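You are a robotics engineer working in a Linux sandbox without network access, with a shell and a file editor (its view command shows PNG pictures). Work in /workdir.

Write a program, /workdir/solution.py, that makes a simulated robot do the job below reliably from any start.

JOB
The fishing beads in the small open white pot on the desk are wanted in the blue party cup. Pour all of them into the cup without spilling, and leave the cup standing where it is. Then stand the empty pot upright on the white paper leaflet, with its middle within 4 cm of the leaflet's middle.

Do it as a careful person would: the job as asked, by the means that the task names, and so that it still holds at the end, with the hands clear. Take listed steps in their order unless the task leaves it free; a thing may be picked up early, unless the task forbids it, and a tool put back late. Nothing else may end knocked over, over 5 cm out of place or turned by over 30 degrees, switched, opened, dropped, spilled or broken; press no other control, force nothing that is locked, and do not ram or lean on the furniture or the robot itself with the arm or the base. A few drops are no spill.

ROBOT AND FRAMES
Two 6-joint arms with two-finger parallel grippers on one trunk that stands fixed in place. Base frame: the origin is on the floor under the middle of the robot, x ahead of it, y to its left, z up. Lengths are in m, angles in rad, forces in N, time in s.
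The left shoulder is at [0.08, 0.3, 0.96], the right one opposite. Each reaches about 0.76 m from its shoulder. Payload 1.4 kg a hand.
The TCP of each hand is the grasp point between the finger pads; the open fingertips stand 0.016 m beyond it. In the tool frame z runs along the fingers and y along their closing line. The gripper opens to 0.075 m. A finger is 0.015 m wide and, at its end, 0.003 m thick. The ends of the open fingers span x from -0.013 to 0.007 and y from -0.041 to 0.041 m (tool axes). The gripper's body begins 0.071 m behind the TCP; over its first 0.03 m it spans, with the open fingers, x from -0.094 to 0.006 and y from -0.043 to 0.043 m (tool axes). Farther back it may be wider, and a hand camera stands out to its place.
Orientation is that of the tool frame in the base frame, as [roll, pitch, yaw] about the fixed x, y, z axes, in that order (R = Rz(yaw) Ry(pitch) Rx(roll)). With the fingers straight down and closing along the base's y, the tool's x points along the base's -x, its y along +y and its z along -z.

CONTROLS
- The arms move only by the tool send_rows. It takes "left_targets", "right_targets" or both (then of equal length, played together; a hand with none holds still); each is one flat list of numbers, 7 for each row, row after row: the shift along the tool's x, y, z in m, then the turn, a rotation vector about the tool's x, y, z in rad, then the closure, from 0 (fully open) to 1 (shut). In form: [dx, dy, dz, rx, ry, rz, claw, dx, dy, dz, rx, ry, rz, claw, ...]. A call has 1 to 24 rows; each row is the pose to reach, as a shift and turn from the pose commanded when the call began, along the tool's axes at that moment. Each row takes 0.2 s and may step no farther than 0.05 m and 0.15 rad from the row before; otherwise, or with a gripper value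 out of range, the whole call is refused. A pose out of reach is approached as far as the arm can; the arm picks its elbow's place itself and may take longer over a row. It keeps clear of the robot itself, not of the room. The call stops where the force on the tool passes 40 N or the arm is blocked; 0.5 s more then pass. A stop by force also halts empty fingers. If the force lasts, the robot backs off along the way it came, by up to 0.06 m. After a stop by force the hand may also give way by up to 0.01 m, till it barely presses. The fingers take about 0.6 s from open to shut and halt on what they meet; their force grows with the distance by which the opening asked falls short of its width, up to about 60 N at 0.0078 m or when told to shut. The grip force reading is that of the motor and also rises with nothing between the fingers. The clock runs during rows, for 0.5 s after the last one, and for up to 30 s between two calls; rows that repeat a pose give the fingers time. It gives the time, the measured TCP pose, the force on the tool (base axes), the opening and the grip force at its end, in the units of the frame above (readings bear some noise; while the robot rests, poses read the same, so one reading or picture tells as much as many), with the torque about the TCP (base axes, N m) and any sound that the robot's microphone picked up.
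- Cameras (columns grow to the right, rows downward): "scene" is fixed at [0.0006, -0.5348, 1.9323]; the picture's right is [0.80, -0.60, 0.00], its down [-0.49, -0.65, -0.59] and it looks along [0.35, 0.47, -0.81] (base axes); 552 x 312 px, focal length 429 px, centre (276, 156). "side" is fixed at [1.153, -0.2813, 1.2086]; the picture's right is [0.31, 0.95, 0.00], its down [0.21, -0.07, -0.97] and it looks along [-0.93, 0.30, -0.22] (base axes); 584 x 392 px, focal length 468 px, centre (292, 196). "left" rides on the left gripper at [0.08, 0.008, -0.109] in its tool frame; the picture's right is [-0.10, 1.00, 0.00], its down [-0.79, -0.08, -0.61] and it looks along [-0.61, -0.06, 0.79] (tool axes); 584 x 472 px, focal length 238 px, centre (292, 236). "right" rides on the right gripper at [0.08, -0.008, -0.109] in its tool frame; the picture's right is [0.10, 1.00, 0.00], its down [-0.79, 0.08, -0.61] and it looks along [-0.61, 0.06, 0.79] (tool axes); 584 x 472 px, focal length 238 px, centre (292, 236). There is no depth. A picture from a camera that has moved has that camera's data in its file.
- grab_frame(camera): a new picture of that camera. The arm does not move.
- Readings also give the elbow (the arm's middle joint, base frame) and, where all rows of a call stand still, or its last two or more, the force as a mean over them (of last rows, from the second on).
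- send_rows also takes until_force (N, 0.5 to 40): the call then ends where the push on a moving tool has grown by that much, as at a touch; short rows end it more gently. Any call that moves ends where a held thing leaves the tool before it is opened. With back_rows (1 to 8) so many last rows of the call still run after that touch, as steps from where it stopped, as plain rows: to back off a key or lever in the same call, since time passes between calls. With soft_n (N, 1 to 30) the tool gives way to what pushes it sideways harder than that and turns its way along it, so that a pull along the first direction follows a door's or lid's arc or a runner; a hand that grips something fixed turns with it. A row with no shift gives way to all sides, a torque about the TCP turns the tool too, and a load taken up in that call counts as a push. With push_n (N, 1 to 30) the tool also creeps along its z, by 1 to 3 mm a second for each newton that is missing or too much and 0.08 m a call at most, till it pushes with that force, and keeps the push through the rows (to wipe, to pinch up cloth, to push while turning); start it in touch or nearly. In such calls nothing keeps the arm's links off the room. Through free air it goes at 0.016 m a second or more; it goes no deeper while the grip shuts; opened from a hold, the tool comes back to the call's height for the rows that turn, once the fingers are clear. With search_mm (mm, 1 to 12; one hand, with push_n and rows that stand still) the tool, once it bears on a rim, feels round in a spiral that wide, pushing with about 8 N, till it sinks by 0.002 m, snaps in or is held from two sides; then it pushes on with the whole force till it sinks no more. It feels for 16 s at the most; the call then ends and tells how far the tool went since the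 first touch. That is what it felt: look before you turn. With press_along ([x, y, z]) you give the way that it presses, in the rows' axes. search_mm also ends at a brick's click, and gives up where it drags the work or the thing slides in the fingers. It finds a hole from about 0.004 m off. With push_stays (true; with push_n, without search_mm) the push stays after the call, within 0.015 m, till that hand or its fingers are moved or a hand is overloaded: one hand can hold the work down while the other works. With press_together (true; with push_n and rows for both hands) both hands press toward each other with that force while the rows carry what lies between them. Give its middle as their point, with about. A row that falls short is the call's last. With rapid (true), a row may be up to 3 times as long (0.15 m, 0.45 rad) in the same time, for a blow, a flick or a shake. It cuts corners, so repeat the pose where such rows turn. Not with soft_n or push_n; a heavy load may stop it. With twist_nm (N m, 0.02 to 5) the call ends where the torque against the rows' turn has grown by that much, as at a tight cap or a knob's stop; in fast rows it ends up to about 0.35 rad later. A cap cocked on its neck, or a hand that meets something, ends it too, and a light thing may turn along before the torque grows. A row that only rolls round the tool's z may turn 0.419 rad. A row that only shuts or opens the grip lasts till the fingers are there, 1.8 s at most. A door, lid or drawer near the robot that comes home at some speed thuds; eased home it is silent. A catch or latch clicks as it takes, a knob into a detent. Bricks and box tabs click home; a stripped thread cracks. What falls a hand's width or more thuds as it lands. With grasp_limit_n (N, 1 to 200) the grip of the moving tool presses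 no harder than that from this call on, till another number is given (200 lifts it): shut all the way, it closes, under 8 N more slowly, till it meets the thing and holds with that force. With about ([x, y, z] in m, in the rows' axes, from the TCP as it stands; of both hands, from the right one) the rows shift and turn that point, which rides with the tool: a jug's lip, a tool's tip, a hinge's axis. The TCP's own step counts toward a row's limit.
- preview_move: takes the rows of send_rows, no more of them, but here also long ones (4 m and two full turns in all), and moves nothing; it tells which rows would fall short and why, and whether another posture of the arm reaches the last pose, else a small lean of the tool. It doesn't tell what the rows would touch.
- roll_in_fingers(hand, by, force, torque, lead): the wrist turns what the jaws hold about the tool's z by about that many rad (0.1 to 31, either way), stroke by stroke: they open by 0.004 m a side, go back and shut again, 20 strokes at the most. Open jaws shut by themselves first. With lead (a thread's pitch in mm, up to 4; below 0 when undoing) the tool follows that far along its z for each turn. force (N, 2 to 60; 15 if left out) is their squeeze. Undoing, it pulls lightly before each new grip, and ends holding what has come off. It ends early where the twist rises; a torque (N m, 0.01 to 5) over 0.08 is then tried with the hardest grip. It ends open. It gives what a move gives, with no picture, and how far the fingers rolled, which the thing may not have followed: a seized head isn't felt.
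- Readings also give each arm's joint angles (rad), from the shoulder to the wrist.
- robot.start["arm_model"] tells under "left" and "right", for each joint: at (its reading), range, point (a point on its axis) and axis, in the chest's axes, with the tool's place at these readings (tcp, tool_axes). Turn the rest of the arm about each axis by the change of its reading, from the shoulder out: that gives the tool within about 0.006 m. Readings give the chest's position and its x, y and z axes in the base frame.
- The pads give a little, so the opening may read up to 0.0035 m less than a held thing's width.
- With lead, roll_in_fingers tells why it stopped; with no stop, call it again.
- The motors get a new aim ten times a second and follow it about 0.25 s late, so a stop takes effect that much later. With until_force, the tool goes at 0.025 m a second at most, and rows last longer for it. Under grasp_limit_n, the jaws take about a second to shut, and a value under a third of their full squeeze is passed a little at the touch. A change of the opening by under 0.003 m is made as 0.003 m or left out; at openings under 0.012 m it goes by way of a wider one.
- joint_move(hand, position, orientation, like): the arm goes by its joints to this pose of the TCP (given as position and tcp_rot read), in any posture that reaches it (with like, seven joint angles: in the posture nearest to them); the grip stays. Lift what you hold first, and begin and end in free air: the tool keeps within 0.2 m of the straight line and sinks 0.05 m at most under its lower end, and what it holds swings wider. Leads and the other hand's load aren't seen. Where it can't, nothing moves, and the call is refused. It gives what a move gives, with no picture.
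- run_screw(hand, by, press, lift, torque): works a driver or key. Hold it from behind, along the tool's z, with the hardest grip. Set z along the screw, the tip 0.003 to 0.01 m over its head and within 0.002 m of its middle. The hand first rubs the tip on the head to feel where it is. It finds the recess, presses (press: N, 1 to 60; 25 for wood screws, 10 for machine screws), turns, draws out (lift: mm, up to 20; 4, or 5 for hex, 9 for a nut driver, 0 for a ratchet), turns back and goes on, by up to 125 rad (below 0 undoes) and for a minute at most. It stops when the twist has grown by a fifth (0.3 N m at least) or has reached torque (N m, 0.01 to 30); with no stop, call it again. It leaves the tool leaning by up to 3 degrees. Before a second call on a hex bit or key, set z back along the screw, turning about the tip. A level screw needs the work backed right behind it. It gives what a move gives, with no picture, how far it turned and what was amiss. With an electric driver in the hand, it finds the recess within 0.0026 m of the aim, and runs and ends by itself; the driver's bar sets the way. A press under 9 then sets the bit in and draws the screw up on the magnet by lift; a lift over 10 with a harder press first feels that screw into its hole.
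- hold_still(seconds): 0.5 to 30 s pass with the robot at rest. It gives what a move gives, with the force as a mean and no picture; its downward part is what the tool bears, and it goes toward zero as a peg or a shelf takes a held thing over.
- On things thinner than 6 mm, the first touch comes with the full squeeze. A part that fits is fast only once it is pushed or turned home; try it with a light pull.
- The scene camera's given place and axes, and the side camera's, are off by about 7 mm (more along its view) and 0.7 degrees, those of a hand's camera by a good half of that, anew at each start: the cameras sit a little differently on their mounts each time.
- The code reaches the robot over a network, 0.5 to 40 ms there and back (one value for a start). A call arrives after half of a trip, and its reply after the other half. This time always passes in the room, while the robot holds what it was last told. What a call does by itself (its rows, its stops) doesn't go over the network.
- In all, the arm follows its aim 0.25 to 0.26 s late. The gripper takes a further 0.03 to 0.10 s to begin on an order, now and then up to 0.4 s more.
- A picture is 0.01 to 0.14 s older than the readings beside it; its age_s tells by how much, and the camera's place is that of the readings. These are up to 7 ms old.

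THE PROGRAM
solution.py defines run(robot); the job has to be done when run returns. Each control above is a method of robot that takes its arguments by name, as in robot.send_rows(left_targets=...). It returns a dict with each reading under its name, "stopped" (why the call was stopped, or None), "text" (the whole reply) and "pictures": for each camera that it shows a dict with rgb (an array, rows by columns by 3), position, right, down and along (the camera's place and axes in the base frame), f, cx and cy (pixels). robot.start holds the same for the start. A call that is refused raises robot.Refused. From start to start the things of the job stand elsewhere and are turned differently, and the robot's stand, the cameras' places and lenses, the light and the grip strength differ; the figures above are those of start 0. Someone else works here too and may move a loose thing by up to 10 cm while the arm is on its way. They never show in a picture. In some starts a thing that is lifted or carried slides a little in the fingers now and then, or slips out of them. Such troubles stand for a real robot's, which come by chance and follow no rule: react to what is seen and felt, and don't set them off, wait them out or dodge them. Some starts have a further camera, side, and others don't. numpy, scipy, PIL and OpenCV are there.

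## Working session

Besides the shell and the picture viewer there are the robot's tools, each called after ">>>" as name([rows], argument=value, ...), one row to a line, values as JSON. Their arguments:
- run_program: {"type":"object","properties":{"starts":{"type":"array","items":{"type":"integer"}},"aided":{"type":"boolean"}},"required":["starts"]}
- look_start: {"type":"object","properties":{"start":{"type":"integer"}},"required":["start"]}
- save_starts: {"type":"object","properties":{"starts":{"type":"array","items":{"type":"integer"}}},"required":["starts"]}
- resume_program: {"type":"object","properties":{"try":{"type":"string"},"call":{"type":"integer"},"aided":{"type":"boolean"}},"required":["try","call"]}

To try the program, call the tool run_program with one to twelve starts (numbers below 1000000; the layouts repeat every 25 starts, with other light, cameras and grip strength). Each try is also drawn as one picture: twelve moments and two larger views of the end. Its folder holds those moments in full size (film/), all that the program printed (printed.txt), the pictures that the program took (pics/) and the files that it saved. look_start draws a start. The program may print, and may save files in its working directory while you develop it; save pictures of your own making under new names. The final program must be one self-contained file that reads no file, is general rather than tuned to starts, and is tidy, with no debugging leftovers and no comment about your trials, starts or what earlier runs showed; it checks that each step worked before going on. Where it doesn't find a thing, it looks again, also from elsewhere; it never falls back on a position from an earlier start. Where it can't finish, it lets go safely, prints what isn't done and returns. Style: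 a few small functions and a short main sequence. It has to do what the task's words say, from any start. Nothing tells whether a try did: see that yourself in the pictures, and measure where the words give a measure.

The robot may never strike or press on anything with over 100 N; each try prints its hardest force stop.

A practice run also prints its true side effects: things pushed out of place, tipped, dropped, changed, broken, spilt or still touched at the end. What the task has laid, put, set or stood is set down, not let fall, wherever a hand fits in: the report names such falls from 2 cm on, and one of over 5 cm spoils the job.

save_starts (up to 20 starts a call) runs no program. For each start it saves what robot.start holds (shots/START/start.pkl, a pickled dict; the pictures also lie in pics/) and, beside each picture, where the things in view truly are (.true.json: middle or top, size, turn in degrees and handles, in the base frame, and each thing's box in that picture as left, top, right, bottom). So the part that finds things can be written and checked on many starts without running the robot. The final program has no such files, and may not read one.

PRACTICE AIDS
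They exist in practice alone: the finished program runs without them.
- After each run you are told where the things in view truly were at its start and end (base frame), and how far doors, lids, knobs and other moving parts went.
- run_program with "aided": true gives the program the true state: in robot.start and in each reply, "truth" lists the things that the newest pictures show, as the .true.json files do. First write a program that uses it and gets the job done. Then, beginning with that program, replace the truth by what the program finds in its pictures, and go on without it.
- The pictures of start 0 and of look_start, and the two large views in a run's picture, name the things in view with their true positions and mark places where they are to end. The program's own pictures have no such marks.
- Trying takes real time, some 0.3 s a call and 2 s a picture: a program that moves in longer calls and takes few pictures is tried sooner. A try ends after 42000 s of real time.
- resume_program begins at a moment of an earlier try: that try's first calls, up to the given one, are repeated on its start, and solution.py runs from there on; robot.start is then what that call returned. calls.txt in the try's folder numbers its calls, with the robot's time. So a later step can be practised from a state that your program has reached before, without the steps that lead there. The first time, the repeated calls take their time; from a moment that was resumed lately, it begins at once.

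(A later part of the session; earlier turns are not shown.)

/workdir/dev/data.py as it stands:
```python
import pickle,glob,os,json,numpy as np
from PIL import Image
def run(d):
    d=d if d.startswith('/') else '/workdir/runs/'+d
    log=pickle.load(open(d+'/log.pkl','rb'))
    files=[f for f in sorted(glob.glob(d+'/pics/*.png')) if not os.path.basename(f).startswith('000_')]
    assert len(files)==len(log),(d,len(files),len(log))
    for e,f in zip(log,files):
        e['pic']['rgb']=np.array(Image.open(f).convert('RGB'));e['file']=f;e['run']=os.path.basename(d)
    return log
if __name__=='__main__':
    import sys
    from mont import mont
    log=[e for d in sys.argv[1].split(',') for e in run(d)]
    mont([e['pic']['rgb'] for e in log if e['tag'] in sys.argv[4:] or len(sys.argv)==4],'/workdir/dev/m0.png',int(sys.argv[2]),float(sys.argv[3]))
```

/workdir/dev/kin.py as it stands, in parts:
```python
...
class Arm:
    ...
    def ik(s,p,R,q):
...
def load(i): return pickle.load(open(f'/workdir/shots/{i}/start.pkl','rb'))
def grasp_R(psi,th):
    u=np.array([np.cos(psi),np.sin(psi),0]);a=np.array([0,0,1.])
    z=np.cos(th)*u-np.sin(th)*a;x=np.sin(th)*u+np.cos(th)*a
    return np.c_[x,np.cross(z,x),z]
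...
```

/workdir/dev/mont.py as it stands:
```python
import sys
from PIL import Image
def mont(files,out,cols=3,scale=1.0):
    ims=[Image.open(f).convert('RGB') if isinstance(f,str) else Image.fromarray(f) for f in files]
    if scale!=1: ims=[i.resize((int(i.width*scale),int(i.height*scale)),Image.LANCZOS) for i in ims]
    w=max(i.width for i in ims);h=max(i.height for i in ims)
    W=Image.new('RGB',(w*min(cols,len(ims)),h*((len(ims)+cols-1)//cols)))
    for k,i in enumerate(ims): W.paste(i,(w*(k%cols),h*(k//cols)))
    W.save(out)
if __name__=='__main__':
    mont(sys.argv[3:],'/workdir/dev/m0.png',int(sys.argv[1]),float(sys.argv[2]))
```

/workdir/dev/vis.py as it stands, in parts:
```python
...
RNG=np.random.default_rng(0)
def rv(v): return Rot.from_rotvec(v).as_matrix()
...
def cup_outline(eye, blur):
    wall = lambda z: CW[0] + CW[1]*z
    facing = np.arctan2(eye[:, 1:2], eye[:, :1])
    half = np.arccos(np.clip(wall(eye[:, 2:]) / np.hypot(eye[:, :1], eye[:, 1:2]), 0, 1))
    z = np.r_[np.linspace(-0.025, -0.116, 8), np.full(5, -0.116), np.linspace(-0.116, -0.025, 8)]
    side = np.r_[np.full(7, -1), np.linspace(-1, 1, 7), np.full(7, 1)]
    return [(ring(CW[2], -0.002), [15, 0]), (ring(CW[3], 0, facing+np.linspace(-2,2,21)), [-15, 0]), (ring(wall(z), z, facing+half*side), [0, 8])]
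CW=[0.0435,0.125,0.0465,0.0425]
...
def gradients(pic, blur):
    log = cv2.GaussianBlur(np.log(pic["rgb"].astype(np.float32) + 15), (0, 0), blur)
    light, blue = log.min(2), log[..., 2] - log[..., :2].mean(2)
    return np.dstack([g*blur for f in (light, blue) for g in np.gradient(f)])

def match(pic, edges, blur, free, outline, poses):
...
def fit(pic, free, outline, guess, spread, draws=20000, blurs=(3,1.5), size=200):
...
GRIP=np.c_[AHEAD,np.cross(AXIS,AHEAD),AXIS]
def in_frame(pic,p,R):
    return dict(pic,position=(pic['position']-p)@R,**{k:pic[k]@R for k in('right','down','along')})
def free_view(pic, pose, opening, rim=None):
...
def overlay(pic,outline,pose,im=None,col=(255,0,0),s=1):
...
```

View /workdir/dev/m0.png

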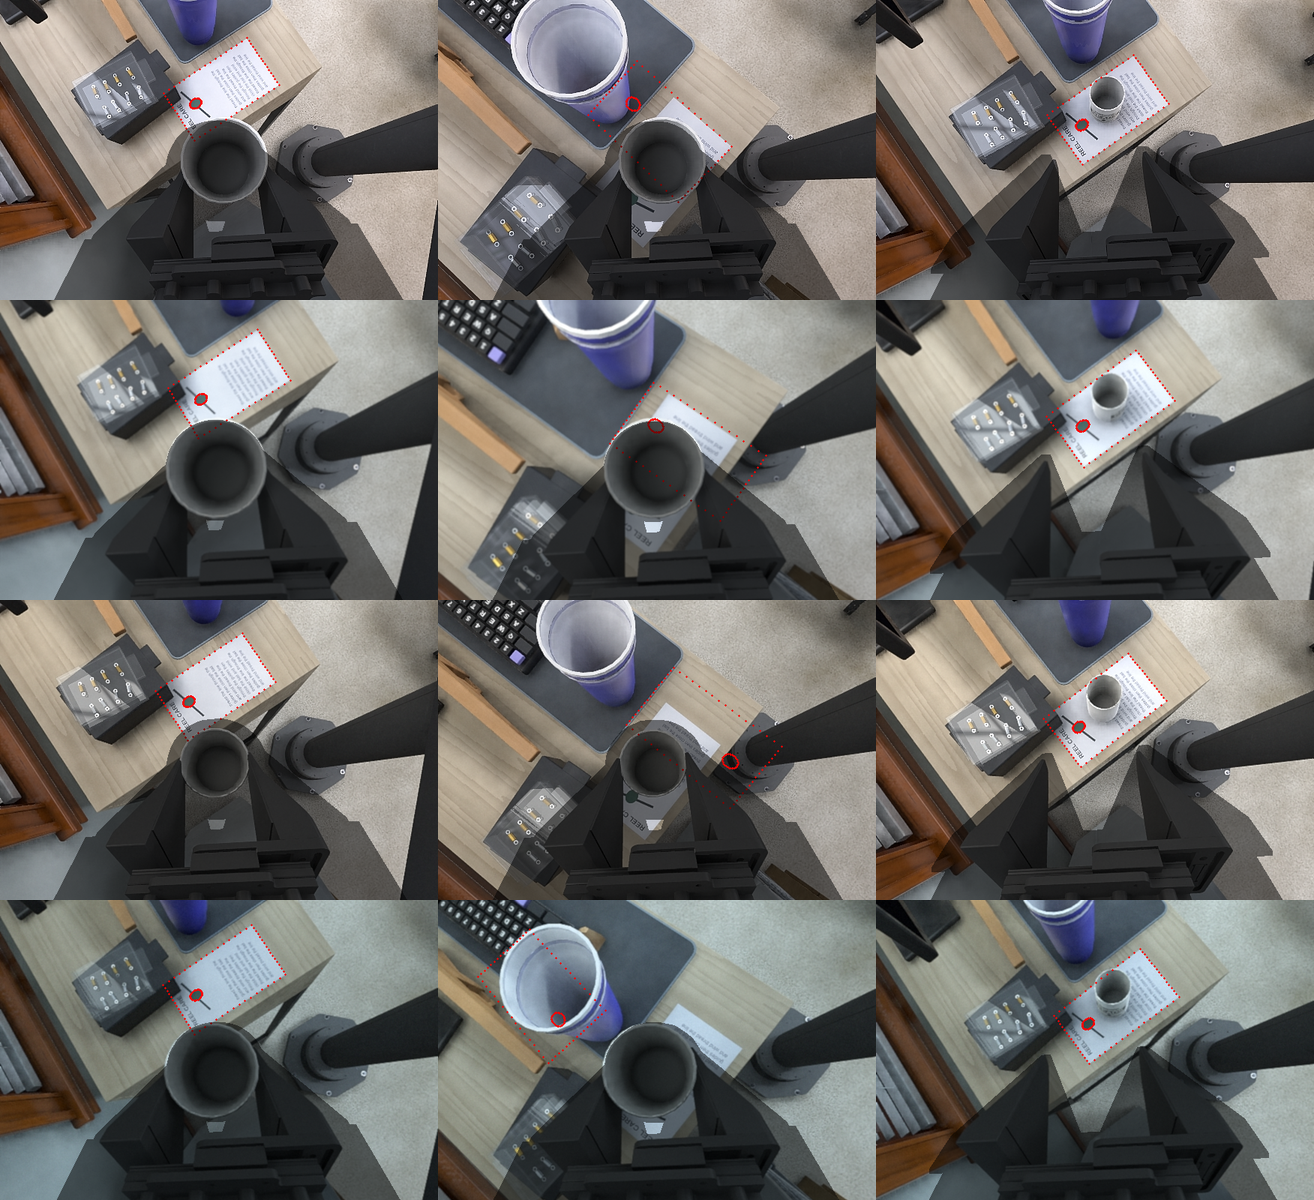

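```bash
cd /workdir/dev; cat > e7.py <<'E'
import data,glob,time,sys,pickle
from vis import *
from mont import mont
from multiprocessing import Pool
np.set_printoptions(precision=1,suppress=True,linewidth=150)
I=lambda v:' '.join('%3d'%round(x) for x in v)
def one(d):
    o=d[-11:]+'\n';ims=[];rec=[]
    for e in data.run(d):
        if e['tag'] not in ('tau45','tau62','tau74','tau86','tau98','tau110','back'):continue
        pic=e['pic'];p,R=e['pose']
        hp=in_frame(pic,p,R@GRIP)
        rim,qp,_=fit(hp,np.ones((472,584),np.uint8),pot_outline,[0,0,.02,0,0,0],[.01,.005,.015,.0,.1,0],draws=3000,blurs=(2,1.2))
        free=free_view(pic,e['pose'],e['opening'],rim[:3])
        c=np.array(e['truth']['blue party cup']['centre'])+[0,0,.059]
        pose,q,seen=fit(pic,free,cup_outline,np.r_[c+RNG.normal(size=3)*[.03,.03,.005],0,0,0],[.05,.05,.02,.06,.06,0],draws=30000,blurs=(4,1.5))
        mid=p+R@GRIP@(rim[:3]-[0,0,.03])
        true=np.array(e['truth']['bead pot']['centre'])-c
        Rt=rv(pose[3:])
        o+=f"  {e['tag']:7s} rim {I(rim[:3]*1000)} {np.degrees(rim[4]):3.0f} {qp:.2f} | cup {I((pose[:3]-c)*1000)} tilt {I(np.degrees(pose[3:5]))} {q:.2f}/{seen:.2f} | err {I((mid-pose[:3]-true)*1000)} | lev {I((Rt.T@(mid-pose[:3])-true)*1000)} | true-aim {I((true+c-e['aim'][0]-e['aim'][1]@GRIP@(rim[:3]-[0,0,.03]))*1000)}\n"
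        im=overlay(pic,cup_outline,pose);overlay(hp,pot_outline,rim,im,(0,255,0));im[free==0]=im[free==0]*.7;ims.append(im[:330,170:])
    return o,ims
r=Pool(2).map(one,sorted(glob.glob('/workdir/runs/00[67]*')))
for o,_ in r:print(o,end='')
mont([i for _,ims in r[:5] for i in ims],'m0.png',7,.6)
E
OMP_NUM_THREADS=1 python3 e7.py
```

```text
006_start14
  tau45   rim  18  -1  36  -1 0.83 | cup   3 -17  38 tilt  -6  -2 0.67/0.89 | err  -2   1 -16 | lev   1  -7 -14 | true-aim  -2  19 -32
  tau62   rim  18  -1  36  -1 0.86 | cup   0 -22  38 tilt  -2  -1 0.60/0.72 | err  -1   5 -15 | lev   0   4 -14 | true-aim  -2  20 -41
  tau74   rim  18  -1  37   0 0.87 | cup  -2 -18  32 tilt  -5  -6 0.71/0.51 | err   0   3 -11 | lev   6  -2 -14 | true-aim  -2  16 -24
  tau86   rim  18   0  36  -2 0.84 | cup  59  42  25 tilt  -2   4 0.28/0.91 | err -62 -54  -4 | lev -65 -55  -7 | true-aim   1  12 -22
  tau98   rim  19  -1  36   0 0.78 | cup  17  28  17 tilt   1   2 0.27/0.78 | err -24 -38   3 | lev -26 -37   5 | true-aim   6   9 -40
  tau110  rim  19   0  36   0 0.68 | cup  82  56  23 tilt  -7   5 0.50/0.81 | err -93 -66  -2 | lev -98 -72 -17 | true-aim  10   9 -40
  back    rim  18  -1  36   0 0.85 | cup   4 -18  42 tilt  -5  -1 0.65/1.00 | err  -4   5 -19 | lev  -1  -4 -18 | true-aim  -2  12 -21
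006_start22
  tau45   rim   4  -4  21  -1 0.84 | cup  -6  -7  13 tilt  -1   3 0.66/1.00 | err  13   0 -22 | lev   8  -2 -21 | true-aim -10  10   7
  tau62   rim   3  -3  21  -5 0.75 | cup   0 -12   7 tilt  -1  -1 0.72/0.61 | err   9   6 -14 | lev  10   5 -15 | true-aim -11  10  -2
  tau74   rim   4  -3  21  -1 0.79 | cup   0 -11   4 tilt  -2  -1 0.57/0.75 | err   9   7 -11 | lev  10   5 -11 | true-aim -10   6  -5
  tau86   rim   4  -3  21   1 0.85 | cup  -1  -7   1 tilt  -1  -1 0.70/0.71 | err  12   4 -10 | lev  12   4 -10 | true-aim -14   3  -3
  tau98   rim   4  -2  21   1 0.87 | cup 106 -11  10 tilt -10  10 0.41/0.96 | err -95   6 -18 | lev -103  -3 -29 | true-aim -13   5  12
  tau110  rim   4  -2  21  -2 0.68 | cup  76   4  -9 tilt  -3   5 0.51/0.86 | err -65 -11   2 | lev -70 -14  -3 | true-aim -13   6   6
  back    rim   4  -3  21   1 0.79 | cup   2 -10   9 tilt  -1  -2 0.68/0.71 | err   8   6 -16 | lev  11   5 -18 | true-aim -13   3   3
/006_start3
  tau45   rim  -1   3  33  -1 0.86 | cup  -5   8  16 tilt  -1  -1 0.65/0.93 | err   8  -9 -18 | lev  10 -11 -19 | true-aim  -4   5  -7
  tau62   rim   0   2  34   1 0.86 | cup  -5   8  11 tilt   1   1 0.56/0.75 | err   6  -9 -16 | lev   4  -8 -15 | true-aim  -2   4   5
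  tau74   rim  -1   2  34  -0 0.82 | cup  -3   9   5 tilt   3  -1 0.65/0.54 | err   6  -8 -10 | lev   7  -6 -10 | true-aim  -4  -1  -3
  tau86   rim  -1   3  34  -1 0.79 | cup  -2  10   0 tilt   2  -1 0.65/0.62 | err   6  -8  -7 | lev   7  -6  -7 | true-aim  -7  -3  -8
  tau98   rim   0   2  34  -2 0.76 | cup  -1   9  -5 tilt   2  -1 0.65/0.60 | err   7  -8  -6 | lev   8  -7  -6 | true-aim -10  -1  -4
  tau110  rim  -1   2  33  -4 0.75 | cup  76  48  -2 tilt   0   2 0.54/0.81 | err -69 -51 -11 | lev -71 -51 -13 | true-aim  -7   5  -1
  back    rim   0   2  33   1 0.84 | cup  -5   9  12 tilt   0   4 0.64/0.89 | err   8  -8 -18 | lev   2  -9 -14 | true-aim  -7  -2   8
/007_start1
  tau45   rim   7  -5  21  -1 0.85 | cup  -3  -2  13 tilt  -2  -5 0.69/0.95 | err   3  -4 -18 | lev  11  -8 -18 | true-aim  -2   9   6
  tau62   rim   7  -4  22   1 0.86 | cup  -3  -4  10 tilt   4  -4 0.59/0.86 | err   4  -1 -11 | lev   6   2 -16 | true-aim  -3   7 -22
  tau74   rim   7  -5  22   2 0.81 | cup  -3  -2  11 tilt   1  -4 0.67/0.71 | err   5   0  -9 | lev   8   1 -13 | true-aim  -4   5 -20
  tau86   rim   7  -4  21   1 0.89 | cup   0   1  11 tilt   2  -4 0.76/0.64 | err   7  -1  -8 | lev  11   0 -12 | true-aim -11   2  -3
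  tau98   rim   7  -4  22  -1 0.84 | cup  94  92   4 tilt -11   8 0.72/0.84 | err -87 -96   1 | lev -93 -104 -26 | true-aim -10   2  -5
  tau110  rim   8  -3  22  -2 0.72 | cup  90 -32  -4 tilt   4   2 0.45/0.93 | err -83  27  12 | lev -84  31   8 | true-aim  -8   4 -27
  back    rim   7  -5  21  -1 0.86 | cup   0   1  16 tilt  -4  -1 0.62/0.94 | err   1  -3 -18 | lev   4  -9 -19 | true-aim  -4   2   5
007_start10
  tau45   rim   1   0  37  -2 0.81 | cup  -6  -2  25 tilt  -3  -1 0.63/0.93 | err   4   2 -18 | lev   5  -3 -18 | true-aim   2   3 -20
  tau62   rim   1   0  37  -1 0.81 | cup  -8   1  20 tilt  -4   0 0.76/0.56 | err   5  -1 -13 | lev   5  -6 -14 | true-aim   3   4  -9
  tau74   rim   1   0  37  -2 0.77 | cup  -9   5  14 tilt  -1  -1 0.65/0.50 | err   7  -3  -7 | lev   7  -3  -8 | true-aim   3   0 -20
  tau86   rim   2   1  37   1 0.73 | cup  -7   7  13 tilt  -2  -1 0.66/0.53 | err   6  -4  -7 | lev   7  -6  -9 | true-aim   0  -2 -22
  tau98   rim   1   1  38  -5 0.71 | cup  -6   5  10 tilt  -1  -1 0.58/0.57 | err   3  -3  -5 | lev   4  -5  -6 | true-aim   1  -3 -19
  tau110  rim   0   1  37  -7 0.68 | cup  59  37  15 tilt  -4   2 0.52/0.84 | err -62 -36 -12 | lev -64 -39 -17 | true-aim   3   0 -19
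  back    rim   1   0  37  -0 0.80 | cup  -7   0  21 tilt  -1  -4 0.64/0.93 | err   5   1 -16 | lev  12  -1 -20 | true-aim  -2  -2  -5
007_start11
  tau45   rim   8   4  -1   2 0.74 | cup   1  -8  37 tilt   0  -2 0.64/1.00 | err   1   1 -21 | lev   3   1 -23 | true-aim  -4  11 -26
  tau62   rim   8   4  -1   1 0.81 | cup  -3 -12  32 tilt  -1  -3 0.66/1.00 | err   4   4 -16 | lev   7   2 -18 | true-aim  -3  12 -27
  tau74   rim   7   4  -1  -6 0.80 | cup  -6  -8  28 tilt  -2  -3 0.70/1.00 | err   7   3 -11 | lev  10   1 -15 | true-aim  -3   5 -19
  tau86   rim   8   4  -2  -2 0.67 | cup -10  -2  24 tilt  -2  -4 0.64/0.79 | err   9  -4  -6 | lev  11  -5 -10 | true-aim  -1   7 -36
  tau98   rim   7   4  -1  -8 0.64 | cup -11  -1  24 tilt  -2  -5 0.69/0.82 | err   8  -4  -4 | lev  13  -6  -9 | true-aim   1   5 -39
  tau110  rim   7   4  -1  -9 0.53 | cup  35  42  35 tilt  -7   0 0.52/0.88 | err -42 -47 -15 | lev -42 -53 -22 | true-aim   7   5 -39
  back    rim   7   3  -3   2 0.71 | cup  -2  -7  33 tilt  -2  -2 0.67/1.00 | err   4   3 -18 | lev   7   0 -19 | true-aim  -6   3 -14
007_start15
  tau45   rim   1   3  31  -1 0.83 | cup  -5  -2   9 tilt   0   1 0.65/1.00 | err  13  -5 -17 | lev  11  -4 -17 | true-aim -10   9   2
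  tau62   rim   1   3  31  -1 0.81 | cup  -1  -5   2 tilt   2  -1 0.61/0.88 | err  11  -1 -12 | lev  12   1 -14 | true-aim -11   8  -1
  tau74   rim   1   4  31  -1 0.88 | cup  -2  -1   1 tilt   1   1 0.77/0.47 | err  11  -4 -13 | lev  10  -2 -12 | true-aim -12   4  15
  tau86   rim   0   5  31  -4 0.82 | cup   0  -1  -5 tilt   1   0 0.62/0.61 | err   8  -4  -7 | lev   8  -3  -7 | true-aim -10   5  13
  tau98   rim   0   4  31  -6 0.81 | cup  -1   2  -7 tilt   1   0 0.55/0.76 | err   9  -5  -5 | lev   9  -4  -5 | true-aim -10   3   4
  tau110  rim   1   5  31  -1 0.72 | cup  71   8 -14 tilt   2   1 0.54/0.88 | err -61 -14  -1 | lev -61 -13  -1 | true-aim -13   5  -4
  back    rim   1   3  31  -1 0.81 | cup   0  -1   7 tilt  -1  -3 0.70/0.62 | err  12  -4 -17 | lev  17  -5 -20 | true-aim -15   4  10
007_start21
  tau45   rim   5   1  29   0 0.85 | cup  -1  -5  26 tilt  -2  -3 0.64/0.93 | err   0   0 -15 | lev   4  -3 -17 | true-aim   0   7 -23
  tau62   rim   6   0  29   3 0.85 | cup  -1  -3  22 tilt  -2  -2 0.62/0.86 | err   0  -2 -11 | lev   2  -4 -13 | true-aim   2   7 -15
  tau74   rim   5   1  28   1 0.83 | cup  -3   1  19 tilt   0  -5 0.60/0.75 | err   3  -4  -7 | lev   6  -4 -11 | true-aim  -2   4 -26
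  tau86   rim   5   0  28   2 0.81 | cup  -3   2  17 tilt  -1  -6 0.67/0.60 | err   3  -4  -6 | lev   8  -4 -11 | true-aim  -2   1 -28
  tau98   rim   5   0  29   1 0.74 | cup  -3   2  17 tilt  -1  -4 0.53/0.59 | err   1  -4  -4 | lev   5  -4  -7 | true-aim   1   1 -28
  tau110  rim   5   0  28  -6 0.75 | cup 144  70  18 tilt  -7   1 0.58/0.89 | err -148 -73  -3 | lev -149 -79 -16 | true-aim   4   4 -31
  back    rim   6   0  29   2 0.83 | cup  -1  -2  28 tilt  -2  -1 0.64/1.00 | err   1   0 -18 | lev   2  -4 -18 | true-aim  -1   2  -8
/007_start5
  tau45   rim   1  -1  18  -1 0.88 | cup   2  -4  13 tilt  -2  -5 0.67/1.00 | err   7   3 -17 | lev  16   0 -18 | true-aim  -9   4   2
  tau62   rim   1  -1  19   2 0.85 | cup   3  -6  13 tilt  -1  -3 0.55/1.00 | err   7   5 -13 | lev   9   4 -16 | true-aim -10   4  -8
  tau74   rim   1   0  19   2 0.84 | cup   2  -5  12 tilt  -2  -2 0.65/0.86 | err   7   5 -10 | lev   8   3 -11 | true-aim -11   3 -20
  tau86   rim   1   1  19   2 0.87 | cup   2  -4  12 tilt  -2  -2 0.77/0.78 | err   9   4  -9 | lev  11   2 -10 | true-aim -14   0 -15
  tau98   rim   4   1  22  -3 0.80 | cup   1  -3  11 tilt  -3  -1 0.69/0.69 | err  10   1  -6 | lev  11  -1  -6 | true-aim -13   1  -9
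  tau110  rim   4   1  22   0 0.66 | cup  67  35  10 tilt  -5   2 0.53/0.84 | err -57 -37  -4 | lev -59 -42  -9 | true-aim -10   1 -13
  back    rim   4   0  27   1 0.86 | cup   5  -4  15 tilt  -2  -3 0.67/0.75 | err   5   7 -17 | lev  11   3 -19 | true-aim -11  -4   2
/007_start6
  tau45   rim   6   5  30  -1 0.86 | cup   0  -3  24 tilt  -4  -2 0.69/0.96 | err   4   0 -16 | lev   7  -6 -14 | true-aim  -5   6 -22
  tau62   rim   6   5  30  -0 0.85 | cup   0  -5  21 tilt   2  -2 0.67/0.96 | err   3   1 -13 | lev   6   4 -16 | true-aim  -5   6 -24
  tau74   rim   6   5  30   1 0.85 | cup  -1  -4  19 tilt   1  -3 0.65/0.66 | err   6   1  -9 | lev   9   2 -13 | true-aim  -7   4 -19
  tau86   rim   6   5  29  -1 0.88 | cup  -2  -1  15 tilt  -2  -3 0.59/0.56 | err   5  -1  -6 | lev   8  -3  -9 | true-aim  -6   2 -12
  tau98   rim   6   5  29  -1 0.85 | cup 101 114 -13 tilt -10   8 0.68/0.78 | err -99 -117  25 | lev -106 -126  -7 | true-aim  -3   1 -30
  tau110  rim   6   5  30  -2 0.77 | cup 131  28  18 tilt  -5   1 0.45/1.00 | err -132 -30  -7 | lev -133 -34 -13 | true-aim   1   1 -31
  back    rim   6   5  30   1 0.83 | cup   3  -1  25 tilt  -1   0 0.68/1.00 | err   2   1 -17 | lev   3  -1 -16 | true-aim  -8  -1  -7
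/007_start9
  tau45   rim   8   2  21  -0 0.86 | cup   2  -6  17 tilt   1   1 0.66/1.00 | err   5  -3 -18 | lev   4  -1 -18 | true-aim  -9  11  -3
  tau62   rim   8   3  21   1 0.87 | cup   1  -6  13 tilt  -2  -4 0.58/0.94 | err   4  -3 -13 | lev   9  -5 -16 | true-aim  -6  12  -1
  tau74   rim   8   3  20   1 0.88 | cup   1  -6  11 tilt   1  -3 0.68/0.80 | err   7  -2 -11 | lev  10  -1 -13 | true-aim -10   9   0
  tau86   rim   8   3  20  -1 0.80 | cup   1  -7   9 tilt   0  -3 0.60/0.72 | err   6  -3  -5 | lev   8  -4  -8 | true-aim  -8  10 -13
  tau98   rim   8   3  21  -3 0.76 | cup   0  -5  10 tilt   0  -3 0.61/0.79 | err   7  -5  -6 | lev   9  -5  -8 | true-aim  -8  11 -23
  tau110  rim   8   2  22   0 0.64 | cup 105   0  15 tilt  -5   2 0.48/0.97 | err -100 -13  -9 | lev -102 -17 -13 | true-aim  -6  13 -24
  back    rim   8   3  21   2 0.86 | cup   4  -4  17 tilt  -3  -1 0.65/1.00 | err   5  -2 -17 | lev   7  -7 -17 | true-aim -10   5   0
```

View /workdir/dev/m0.png

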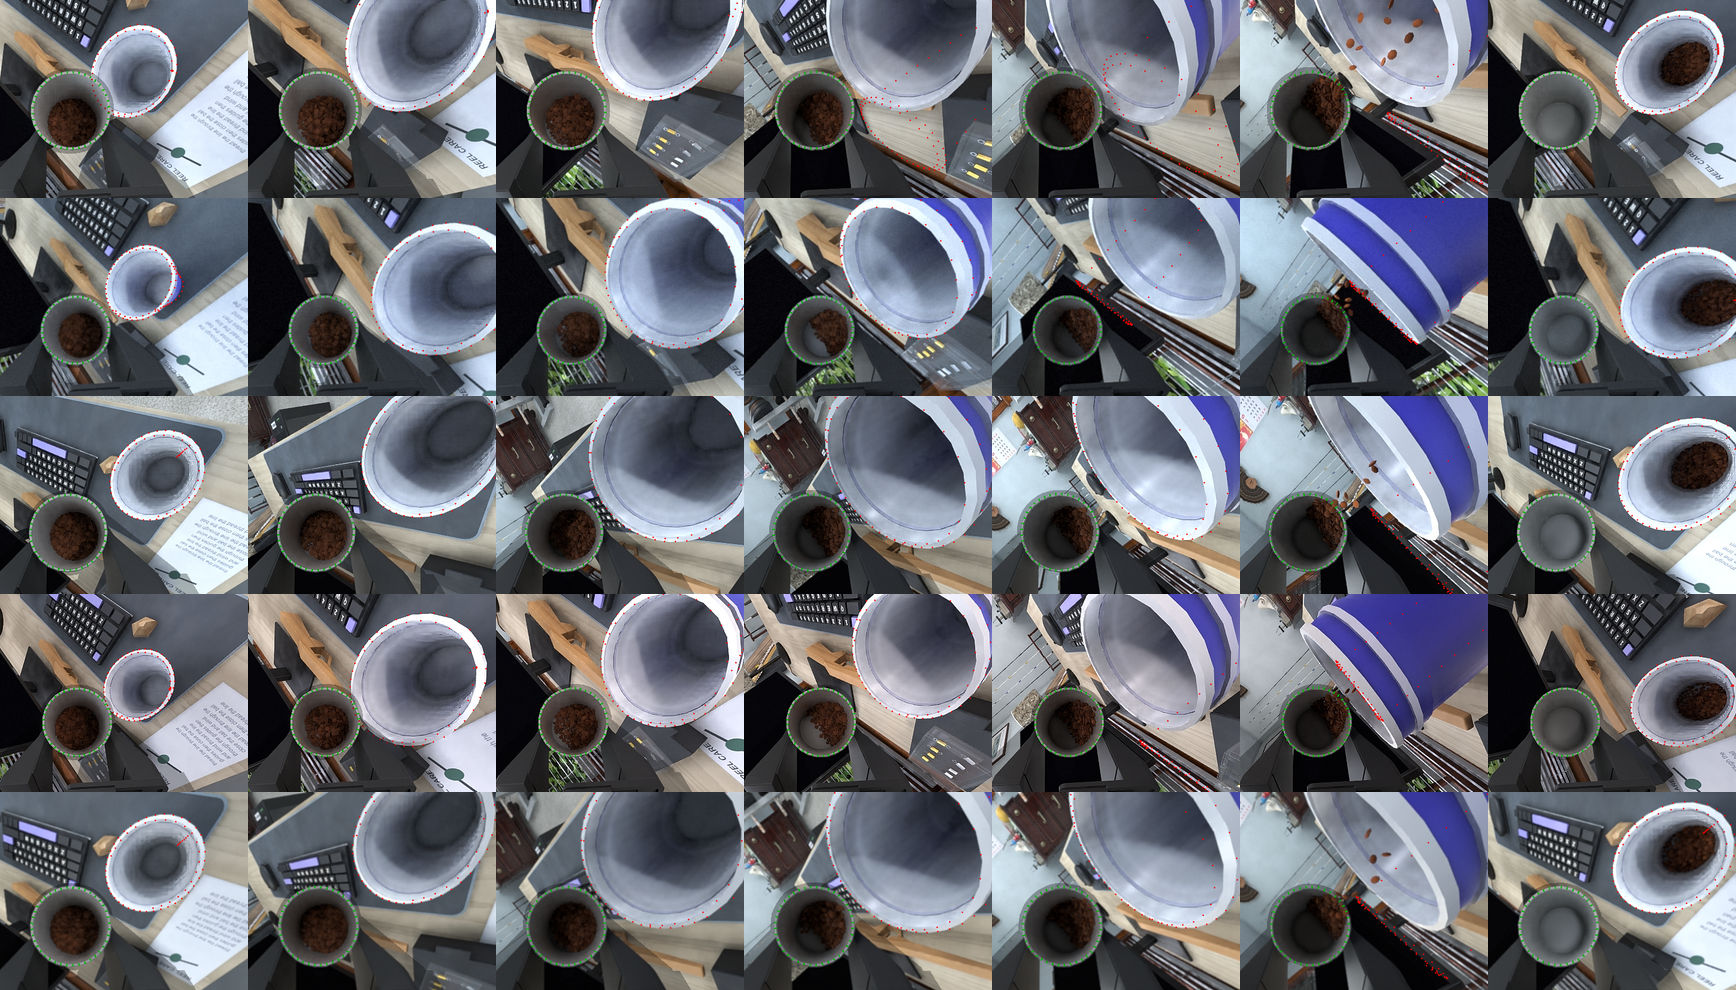

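```bash
cd /workdir/dev; cat > e8.py <<'E'
import data,glob,time,sys,pickle
import vis
from vis import *
from scipy.optimize import minimize
np.set_printoptions(precision=4,suppress=True,linewidth=150)
S=[]
for d in sorted(glob.glob('/workdir/runs/00[67]*')):
    for e in data.run(d):
        if e['tag'] not in ('lookB','lift','tau45','tau62','tau74','tau86','back','mid'):continue
        pic=e['pic'];p,R=e['pose'];rim=None
        c=np.array(e['truth']['blue party cup']['centre'])+[0,0,.059]
        if e['tag']!='lookB':
            rim=fit(in_frame(pic,p,R@GRIP),np.ones((472,584),np.uint8),pot_outline,[0,0,.02,0,0,0],[.01,.005,.015,.0,0,0],draws=1500,blurs=(2,1.2))[0][:3]
            shift=p+R@GRIP@(rim-[0,0,.03])-e['truth']['bead pot']['centre']
        else: shift=None
        S.append((e,free_view(pic,e['pose'],e['opening'],rim),c,shift))
pickle.dump(S,open('/tmp/S.pkl','wb'))
for k in (1.06,1.09):
    vis.CW[:]=[.0435*k,.125*k,.0465*k,.0425*k]
    out={}
    for e,free,c,shift in S:
        pose,q,seen=fit(e['pic'],free,cup_outline,np.r_[c+(0 if shift is None else shift),0,0,0],[.015,.015,.015,.06,.06,0],draws=4000,blurs=(4,1.5))
        out.setdefault(e['tag'],[]).append(np.r_[(pose[:3]-c-(0 if shift is None else shift))*1000,q])
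        e['fit']=pose
    for t,v in out.items(): print(k,t,np.median(v,0).round(2),np.std(v,0).round(2))
pickle.dump(S,open('/tmp/S.pkl','wb'))
E
OMP_NUM_THREADS=1 python3 e8.py
```

```text
1.06 lookB [-3.15 -2.55  7.47  0.7 ] [ 4.59  5.05 11.94  0.04]
1.06 lift [-5.61 -0.08 14.36  0.76] [3.07 6.29 9.31 0.03]
1.06 tau45 [-0.7  -0.11  6.05  0.65] [4.63 3.73 1.72 0.02]
1.06 tau62 [-0.41 -0.15  5.94  0.59] [3.28 3.78 1.89 0.05]
1.06 tau74 [-2.32  0.71  5.31  0.66] [2.79 3.31 1.4  0.05]
1.06 tau86 [-1.79  1.03  3.57  0.65] [2.13 2.59 1.1  0.06]
1.06 back [-1.55 -0.32  7.35  0.65] [4.54 4.75 0.9  0.02]
1.06 mid [-4.    3.88  7.61  0.69] [4.18 2.38 4.81 0.02]
1.09 lookB [-1.25 -5.38  2.05  0.7 ] [ 4.97  4.71 11.97  0.04]
1.09 lift [-1.04 -1.25  9.03  0.76] [3.18 6.51 9.67 0.03]
1.09 tau45 [ 1.21 -0.26  0.36  0.65] [4.7  4.01 1.74 0.02]
1.09 tau62 [1.56 0.19 1.71 0.61] [3.32 3.73 1.75 0.07]
1.09 tau74 [0.27 0.65 2.37 0.65] [3.01 2.98 1.4  0.05]
1.09 tau86 [0.6  0.   1.6  0.65] [2.09 2.31 1.18 0.06]
1.09 back [0.32 0.17 2.01 0.65] [4.86 4.92 0.88 0.03]
1.09 mid [-2.16  0.7   4.3   0.69] [4.38 2.5  5.   0.01]
```

```bash
cd /workdir/dev; cat > e9.py <<'E'
import pickle,vis
from vis import *
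np.set_printoptions(precision=2,suppress=True,linewidth=170)
S=pickle.load(open('/tmp/S.pkl','rb'))
G=[gradients(e['pic'],1.5) for e,*_ in S]
def sc(f,tags):
    v=[match(e['pic'],g,1.5,free,f,e['fit'][None]) for (e,free,*_),g in zip(S,G) if e['tag'] in tags]
    return sum(a[0] for a,b in v)/sum(b[0] for a,b in v)
k=1.09
for tags in(('lookB','lift','mid'),('tau45','tau62','back'),('tau74','tau86')):
    print(tags)
    for top in (.043,.045,.046,.047,.048,.05):
        row=[]
        for bot in (.026,.028,.030,.031,.032,.033,.035):
            vis.CW[:]=[top,(top-bot)/.116,.0507,.0463]
            row.append(sc(lambda e,b:cup_outline(e,b)[2:],tags))
        print(top,np.array(row))
    row=[]
    for r in np.arange(.043,.049,.0005):
        vis.CW[3]=r;row.append(sc(lambda e,b:cup_outline(e,b)[1:2],tags))
    print('inner',np.array(row)); print('outer',sc(lambda e,b:cup_outline(e,b)[:1],tags))
E
python3 e9.py; cat kin.py | head -60
```

```text
('lookB', 'lift', 'mid')
0.043 [0.05 0.11 0.23 0.3  0.36 0.4  0.41]
0.045 [0.05 0.12 0.27 0.35 0.41 0.44 0.44]
0.046 [0.05 0.13 0.31 0.39 0.44 0.47 0.45]
0.047 [0.06 0.16 0.35 0.42 0.47 0.49 0.47]
0.048 [0.08 0.19 0.38 0.45 0.49 0.51 0.47]
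0.05 [0.11 0.24 0.43 0.48 0.51 0.51 0.44]
inner [0.22 0.29 0.38 0.48 0.58 0.65 0.68 0.66 0.56 0.45 0.32 0.17 0.08]
outer 0.8438575680396401
('tau45', 'tau62', 'back')
0.043 [0.02 0.02 0.04 0.07 0.08 0.07 0.04]
0.045 [0.02 0.04 0.07 0.1  0.12 0.11 0.08]
0.046 [0.02 0.02 0.09 0.13 0.16 0.14 0.11]
0.047 [0.01 0.01 0.03 0.21 0.22 0.18 0.11]
0.048 [0.01 0.01 0.03 0.05 0.05 0.13 0.06]
0.05 [0.01 0.01 0.03 0.04 0.05 0.05 0.02]
inner [0.28 0.3  0.31 0.35 0.39 0.47 0.55 0.6  0.58 0.49 0.32 0.15 0.04]
outer 0.8410230981221705
('tau74', 'tau86')
0.043 [0.03 0.03 0.05 0.08 0.1  0.09 0.11]
0.045 [0.04 0.03 0.06 0.1  0.14 0.15 0.14]
0.046 [0.04 0.03 0.07 0.12 0.18 0.17 0.14]
0.047 [0.03 0.03 0.08 0.16 0.21 0.19 0.13]
0.048 [0.03 0.04 0.12 0.21 0.24 0.21 0.12]
0.05 [0.04 0.06 0.16 0.26 0.28 0.19 0.09]
inner [0.11 0.11 0.13 0.15 0.19 0.3  0.47 0.59 0.49 0.25 0.06 0.01 0.01]
outer 0.7529089667580344
import pickle,numpy as np,json,glob
from scipy.spatial.transform import Rotation as Rot
def rv(v): return Rot.from_rotvec(v).as_matrix()
class Arm:
    def __init__(s,start,side):
        m=start['arm_model'][side]
        s.idx=[i for i,a in enumerate(m['axis']) if np.linalg.norm(a)>.5]
        s.at=np.array(m['at'])[s.idx]; s.rng=np.array(m['range'])[s.idx]
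        s.pt=np.array(m['point'])[s.idx]+start['chest position']
        s.ax=np.array(m['axis'])[s.idx]; s.ax/=np.linalg.norm(s.ax,axis=1)[:,None]
        s.tcp=np.array(m['tcp'])+start['chest position']; s.R=np.array(m['tool_axes']).T
    def fk(s,q):
        R=np.eye(3);t=np.zeros(3);P=[];A=[]
        for p,a,d in zip(s.pt,s.ax,q-s.at):
            P.append(R@p+t);A.append(R@a)
            r=rv(a*d); t=t+R@(p-r@p); R=R@r
        return R@s.tcp+t,R@s.R,np.array(P),np.array(A)
    def ik(s,p,R,q):
        q=q.copy()
        for i in range(60):
            pp,RR,P,A=s.fk(q)
            e=np.r_[p-pp,.2*Rot.from_matrix(R@RR.T).as_rotvec()]
            if np.linalg.norm(e)<2e-4:break
            J=np.c_[np.cross(A,pp-P),.2*A].T
            d=J.T@np.linalg.solve(J@J.T+1e-4*np.eye(6),e)
            q=np.clip(q+d*min(1,.4/np.abs(d).max()),s.rng[:,0],s.rng[:,1])
        return q,np.linalg.norm(e)
def truth(i):
    T={}
    for f in glob.glob(f'/workdir/shots/{i}/pics/*.true.json'):
        for t in json.load(open(f))['things']: T[t['name']]=t
    return T
def load(i): return pickle.load(open(f'/workdir/shots/{i}/start.pkl','rb'))
def grasp_R(psi,th):
    u=np.array([np.cos(psi),np.sin(psi),0]);a=np.array([0,0,1.])
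    z=np.cos(th)*u-np.sin(th)*a;x=np.sin(th)*u+np.cos(th)*a
    return np.c_[x,np.cross(z,x),z]
def proj(pic,X):
    d=np.asarray(X,float)-pic['position']
    z=d@pic['along']
    return np.stack([pic['cx']+pic['f']*(d@pic['right'])/z,pic['cy']+pic['f']*(d@pic['down'])/z],-1)
def circ(c,r,n=72):
    t=np.linspace(0,2*np.pi,n,endpoint=False)
    return np.asarray(c)+r*np.c_[np.cos(t),np.sin(t),0*t]
def draw(im,pts,col=(255,0,0),s=1):
    import cv2
    for p in pts:
        if np.all(np.abs(p)<5000): cv2.circle(im,tuple(int(round(v)) for v in (p+.5)*s-.5),1,col,-1)
```

```bash
cd /workdir/dev; cat > f5.py <<'E'
import kin,numpy as np
np.set_printoptions(precision=2,suppress=True,linewidth=170)
st=kin.load(0);A=kin.Arm(st,'left');print(A.rng.T)
A.rng=A.rng+[.07,-.07]
D=np.pi/180
for th in (50,):
  for z in (.79,.86,.97,1.0):
    for r in (.3,.4,.48,.54,.58,.61,.63,.65,.68):
        p=np.array([.06+r,.3,z]);ok=[];qs=[]
        for az in range(-180,181,5):
            for q0 in ([0,1.,1.2,.9,.9,1.6],[0,1.5,2.2,1.2,1.4,1.0]):
                q,e=A.ik(p,kin.grasp_R(az*D,th*D),np.array(q0))
                if e<1e-3: ok.append(az);qs.append(q);break
        print(th,z,r,(ok[0],ok[-1],len(ok),qs[0],qs[-1]) if ok else None)
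E
python3 f5.py
```

```text
[[-2.58 -1.54  0.03 -1.54  0.03 -2.06]
 [ 3.02  2.06  3.05  1.54  3.11  2.06]]
50 0.79 0.3 (-150, 150, 44, array([-0.17,  1.11,  1.24,  1.46,  1.34,  0.28]), array([ 0.17,  1.11,  1.24,  1.46,  1.8 , -0.28]))
50 0.79 0.4 (-110, 110, 24, array([-0.29,  1.21,  0.99,  1.4 ,  1.03,  0.8 ]), array([ 0.29,  1.21,  0.99,  1.4 ,  2.11, -0.8 ]))
50 0.79 0.48 (-90, 90, 16, array([-0.28,  1.3 ,  0.79,  1.29,  0.91,  1.21]), array([ 0.28,  1.3 ,  0.78,  1.29,  2.24, -1.21]))
50 0.79 0.54 (-75, 75, 8, array([-0.26,  1.33,  0.72,  1.09,  0.87,  1.57]), array([ 0.26,  1.33,  0.71,  1.1 ,  2.27, -1.57]))
50 0.79 0.58 (-65, 65, 4, array([-0.24,  1.35,  0.68,  0.95,  0.89,  1.83]), array([ 0.24,  1.35,  0.67,  0.95,  2.25, -1.82]))
50 0.79 0.61 (-60, 60, 2, array([-0.22,  1.5 ,  0.37,  1.02,  0.91,  1.96]), array([ 0.22,  1.63,  0.12,  1.15,  2.23, -1.96]))
50 0.79 0.63 None
50 0.79 0.65 None
50 0.79 0.68 None
50 0.86 0.3 (-125, 125, 34, array([-0.29,  0.83,  1.46,  1.43,  1.16,  0.54]), array([ 0.29,  0.83,  1.46,  1.43,  1.98, -0.54]))
50 0.86 0.4 (-105, 105, 22, array([-0.3 ,  1.02,  1.07,  1.47,  1.  ,  0.88]), array([ 0.3 ,  1.02,  1.07,  1.47,  2.15, -0.88]))
50 0.86 0.48 (-90, 90, 16, array([-0.28,  1.2 ,  0.71,  1.47,  0.91,  1.21]), array([ 0.28,  1.2 ,  0.7 ,  1.47,  2.24, -1.21]))
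50 0.86 0.54 (-75, 75, 8, array([-0.26,  1.24,  0.62,  1.28,  0.87,  1.57]), array([ 0.26,  1.24,  0.62,  1.28,  2.27, -1.57]))
50 0.86 0.58 (-65, 65, 4, array([-0.24,  1.26,  0.58,  1.14,  0.89,  1.83]), array([ 0.24,  1.27,  0.57,  1.14,  2.25, -1.82]))
50 0.86 0.61 None
50 0.86 0.63 None
50 0.86 0.65 None
50 0.86 0.68 None
50 0.97 0.3 (-95, 95, 22, array([-0.42,  0.41,  1.65,  1.46,  0.97,  0.94]), array([ 0.42,  0.41,  1.65,  1.46,  2.17, -0.94]))
50 0.97 0.4 (-85, 85, 14, array([-0.35,  0.64,  1.29,  1.42,  0.9 ,  1.24]), array([ 0.35,  0.64,  1.29,  1.42,  2.24, -1.24]))
50 0.97 0.48 (-75, 75, 10, array([-0.3 ,  0.82,  0.97,  1.38,  0.87,  1.53]), array([ 0.3 ,  0.83,  0.97,  1.38,  2.27, -1.52]))
50 0.97 0.54 (-65, 65, 4, array([-0.26,  0.96,  0.73,  1.3 ,  0.89,  1.8 ]), array([ 0.26,  0.96,  0.73,  1.3 ,  2.26, -1.8 ]))
50 0.97 0.58 None
50 0.97 0.61 None
50 0.97 0.63 None
50 0.97 0.65 None
50 0.97 0.68 None
50 1.0 0.3 (-85, 85, 18, array([-0.45,  0.28,  1.71,  1.45,  0.93,  1.11]), array([ 0.45,  0.28,  1.7 ,  1.45,  2.21, -1.11]))
50 1.0 0.4 (-80, 80, 12, array([-0.35,  0.56,  1.3 ,  1.43,  0.89,  1.34]), array([ 0.35,  0.56,  1.3 ,  1.43,  2.26, -1.34]))
50 1.0 0.48 (-70, 70, 8, array([-0.3 ,  0.73,  1.01,  1.35,  0.87,  1.64]), array([ 0.3 ,  0.73,  1.01,  1.35,  2.27, -1.64]))
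50 1.0 0.54 (-60, 60, 2, array([-0.25,  0.86,  0.8 ,  1.26,  0.9 ,  1.92]), array([ 0.25,  0.86,  0.8 ,  1.27,  2.24, -1.92]))
50 1.0 0.58 None
50 1.0 0.61 None
50 1.0 0.63 None
50 1.0 0.65 None
50 1.0 0.68 None
```

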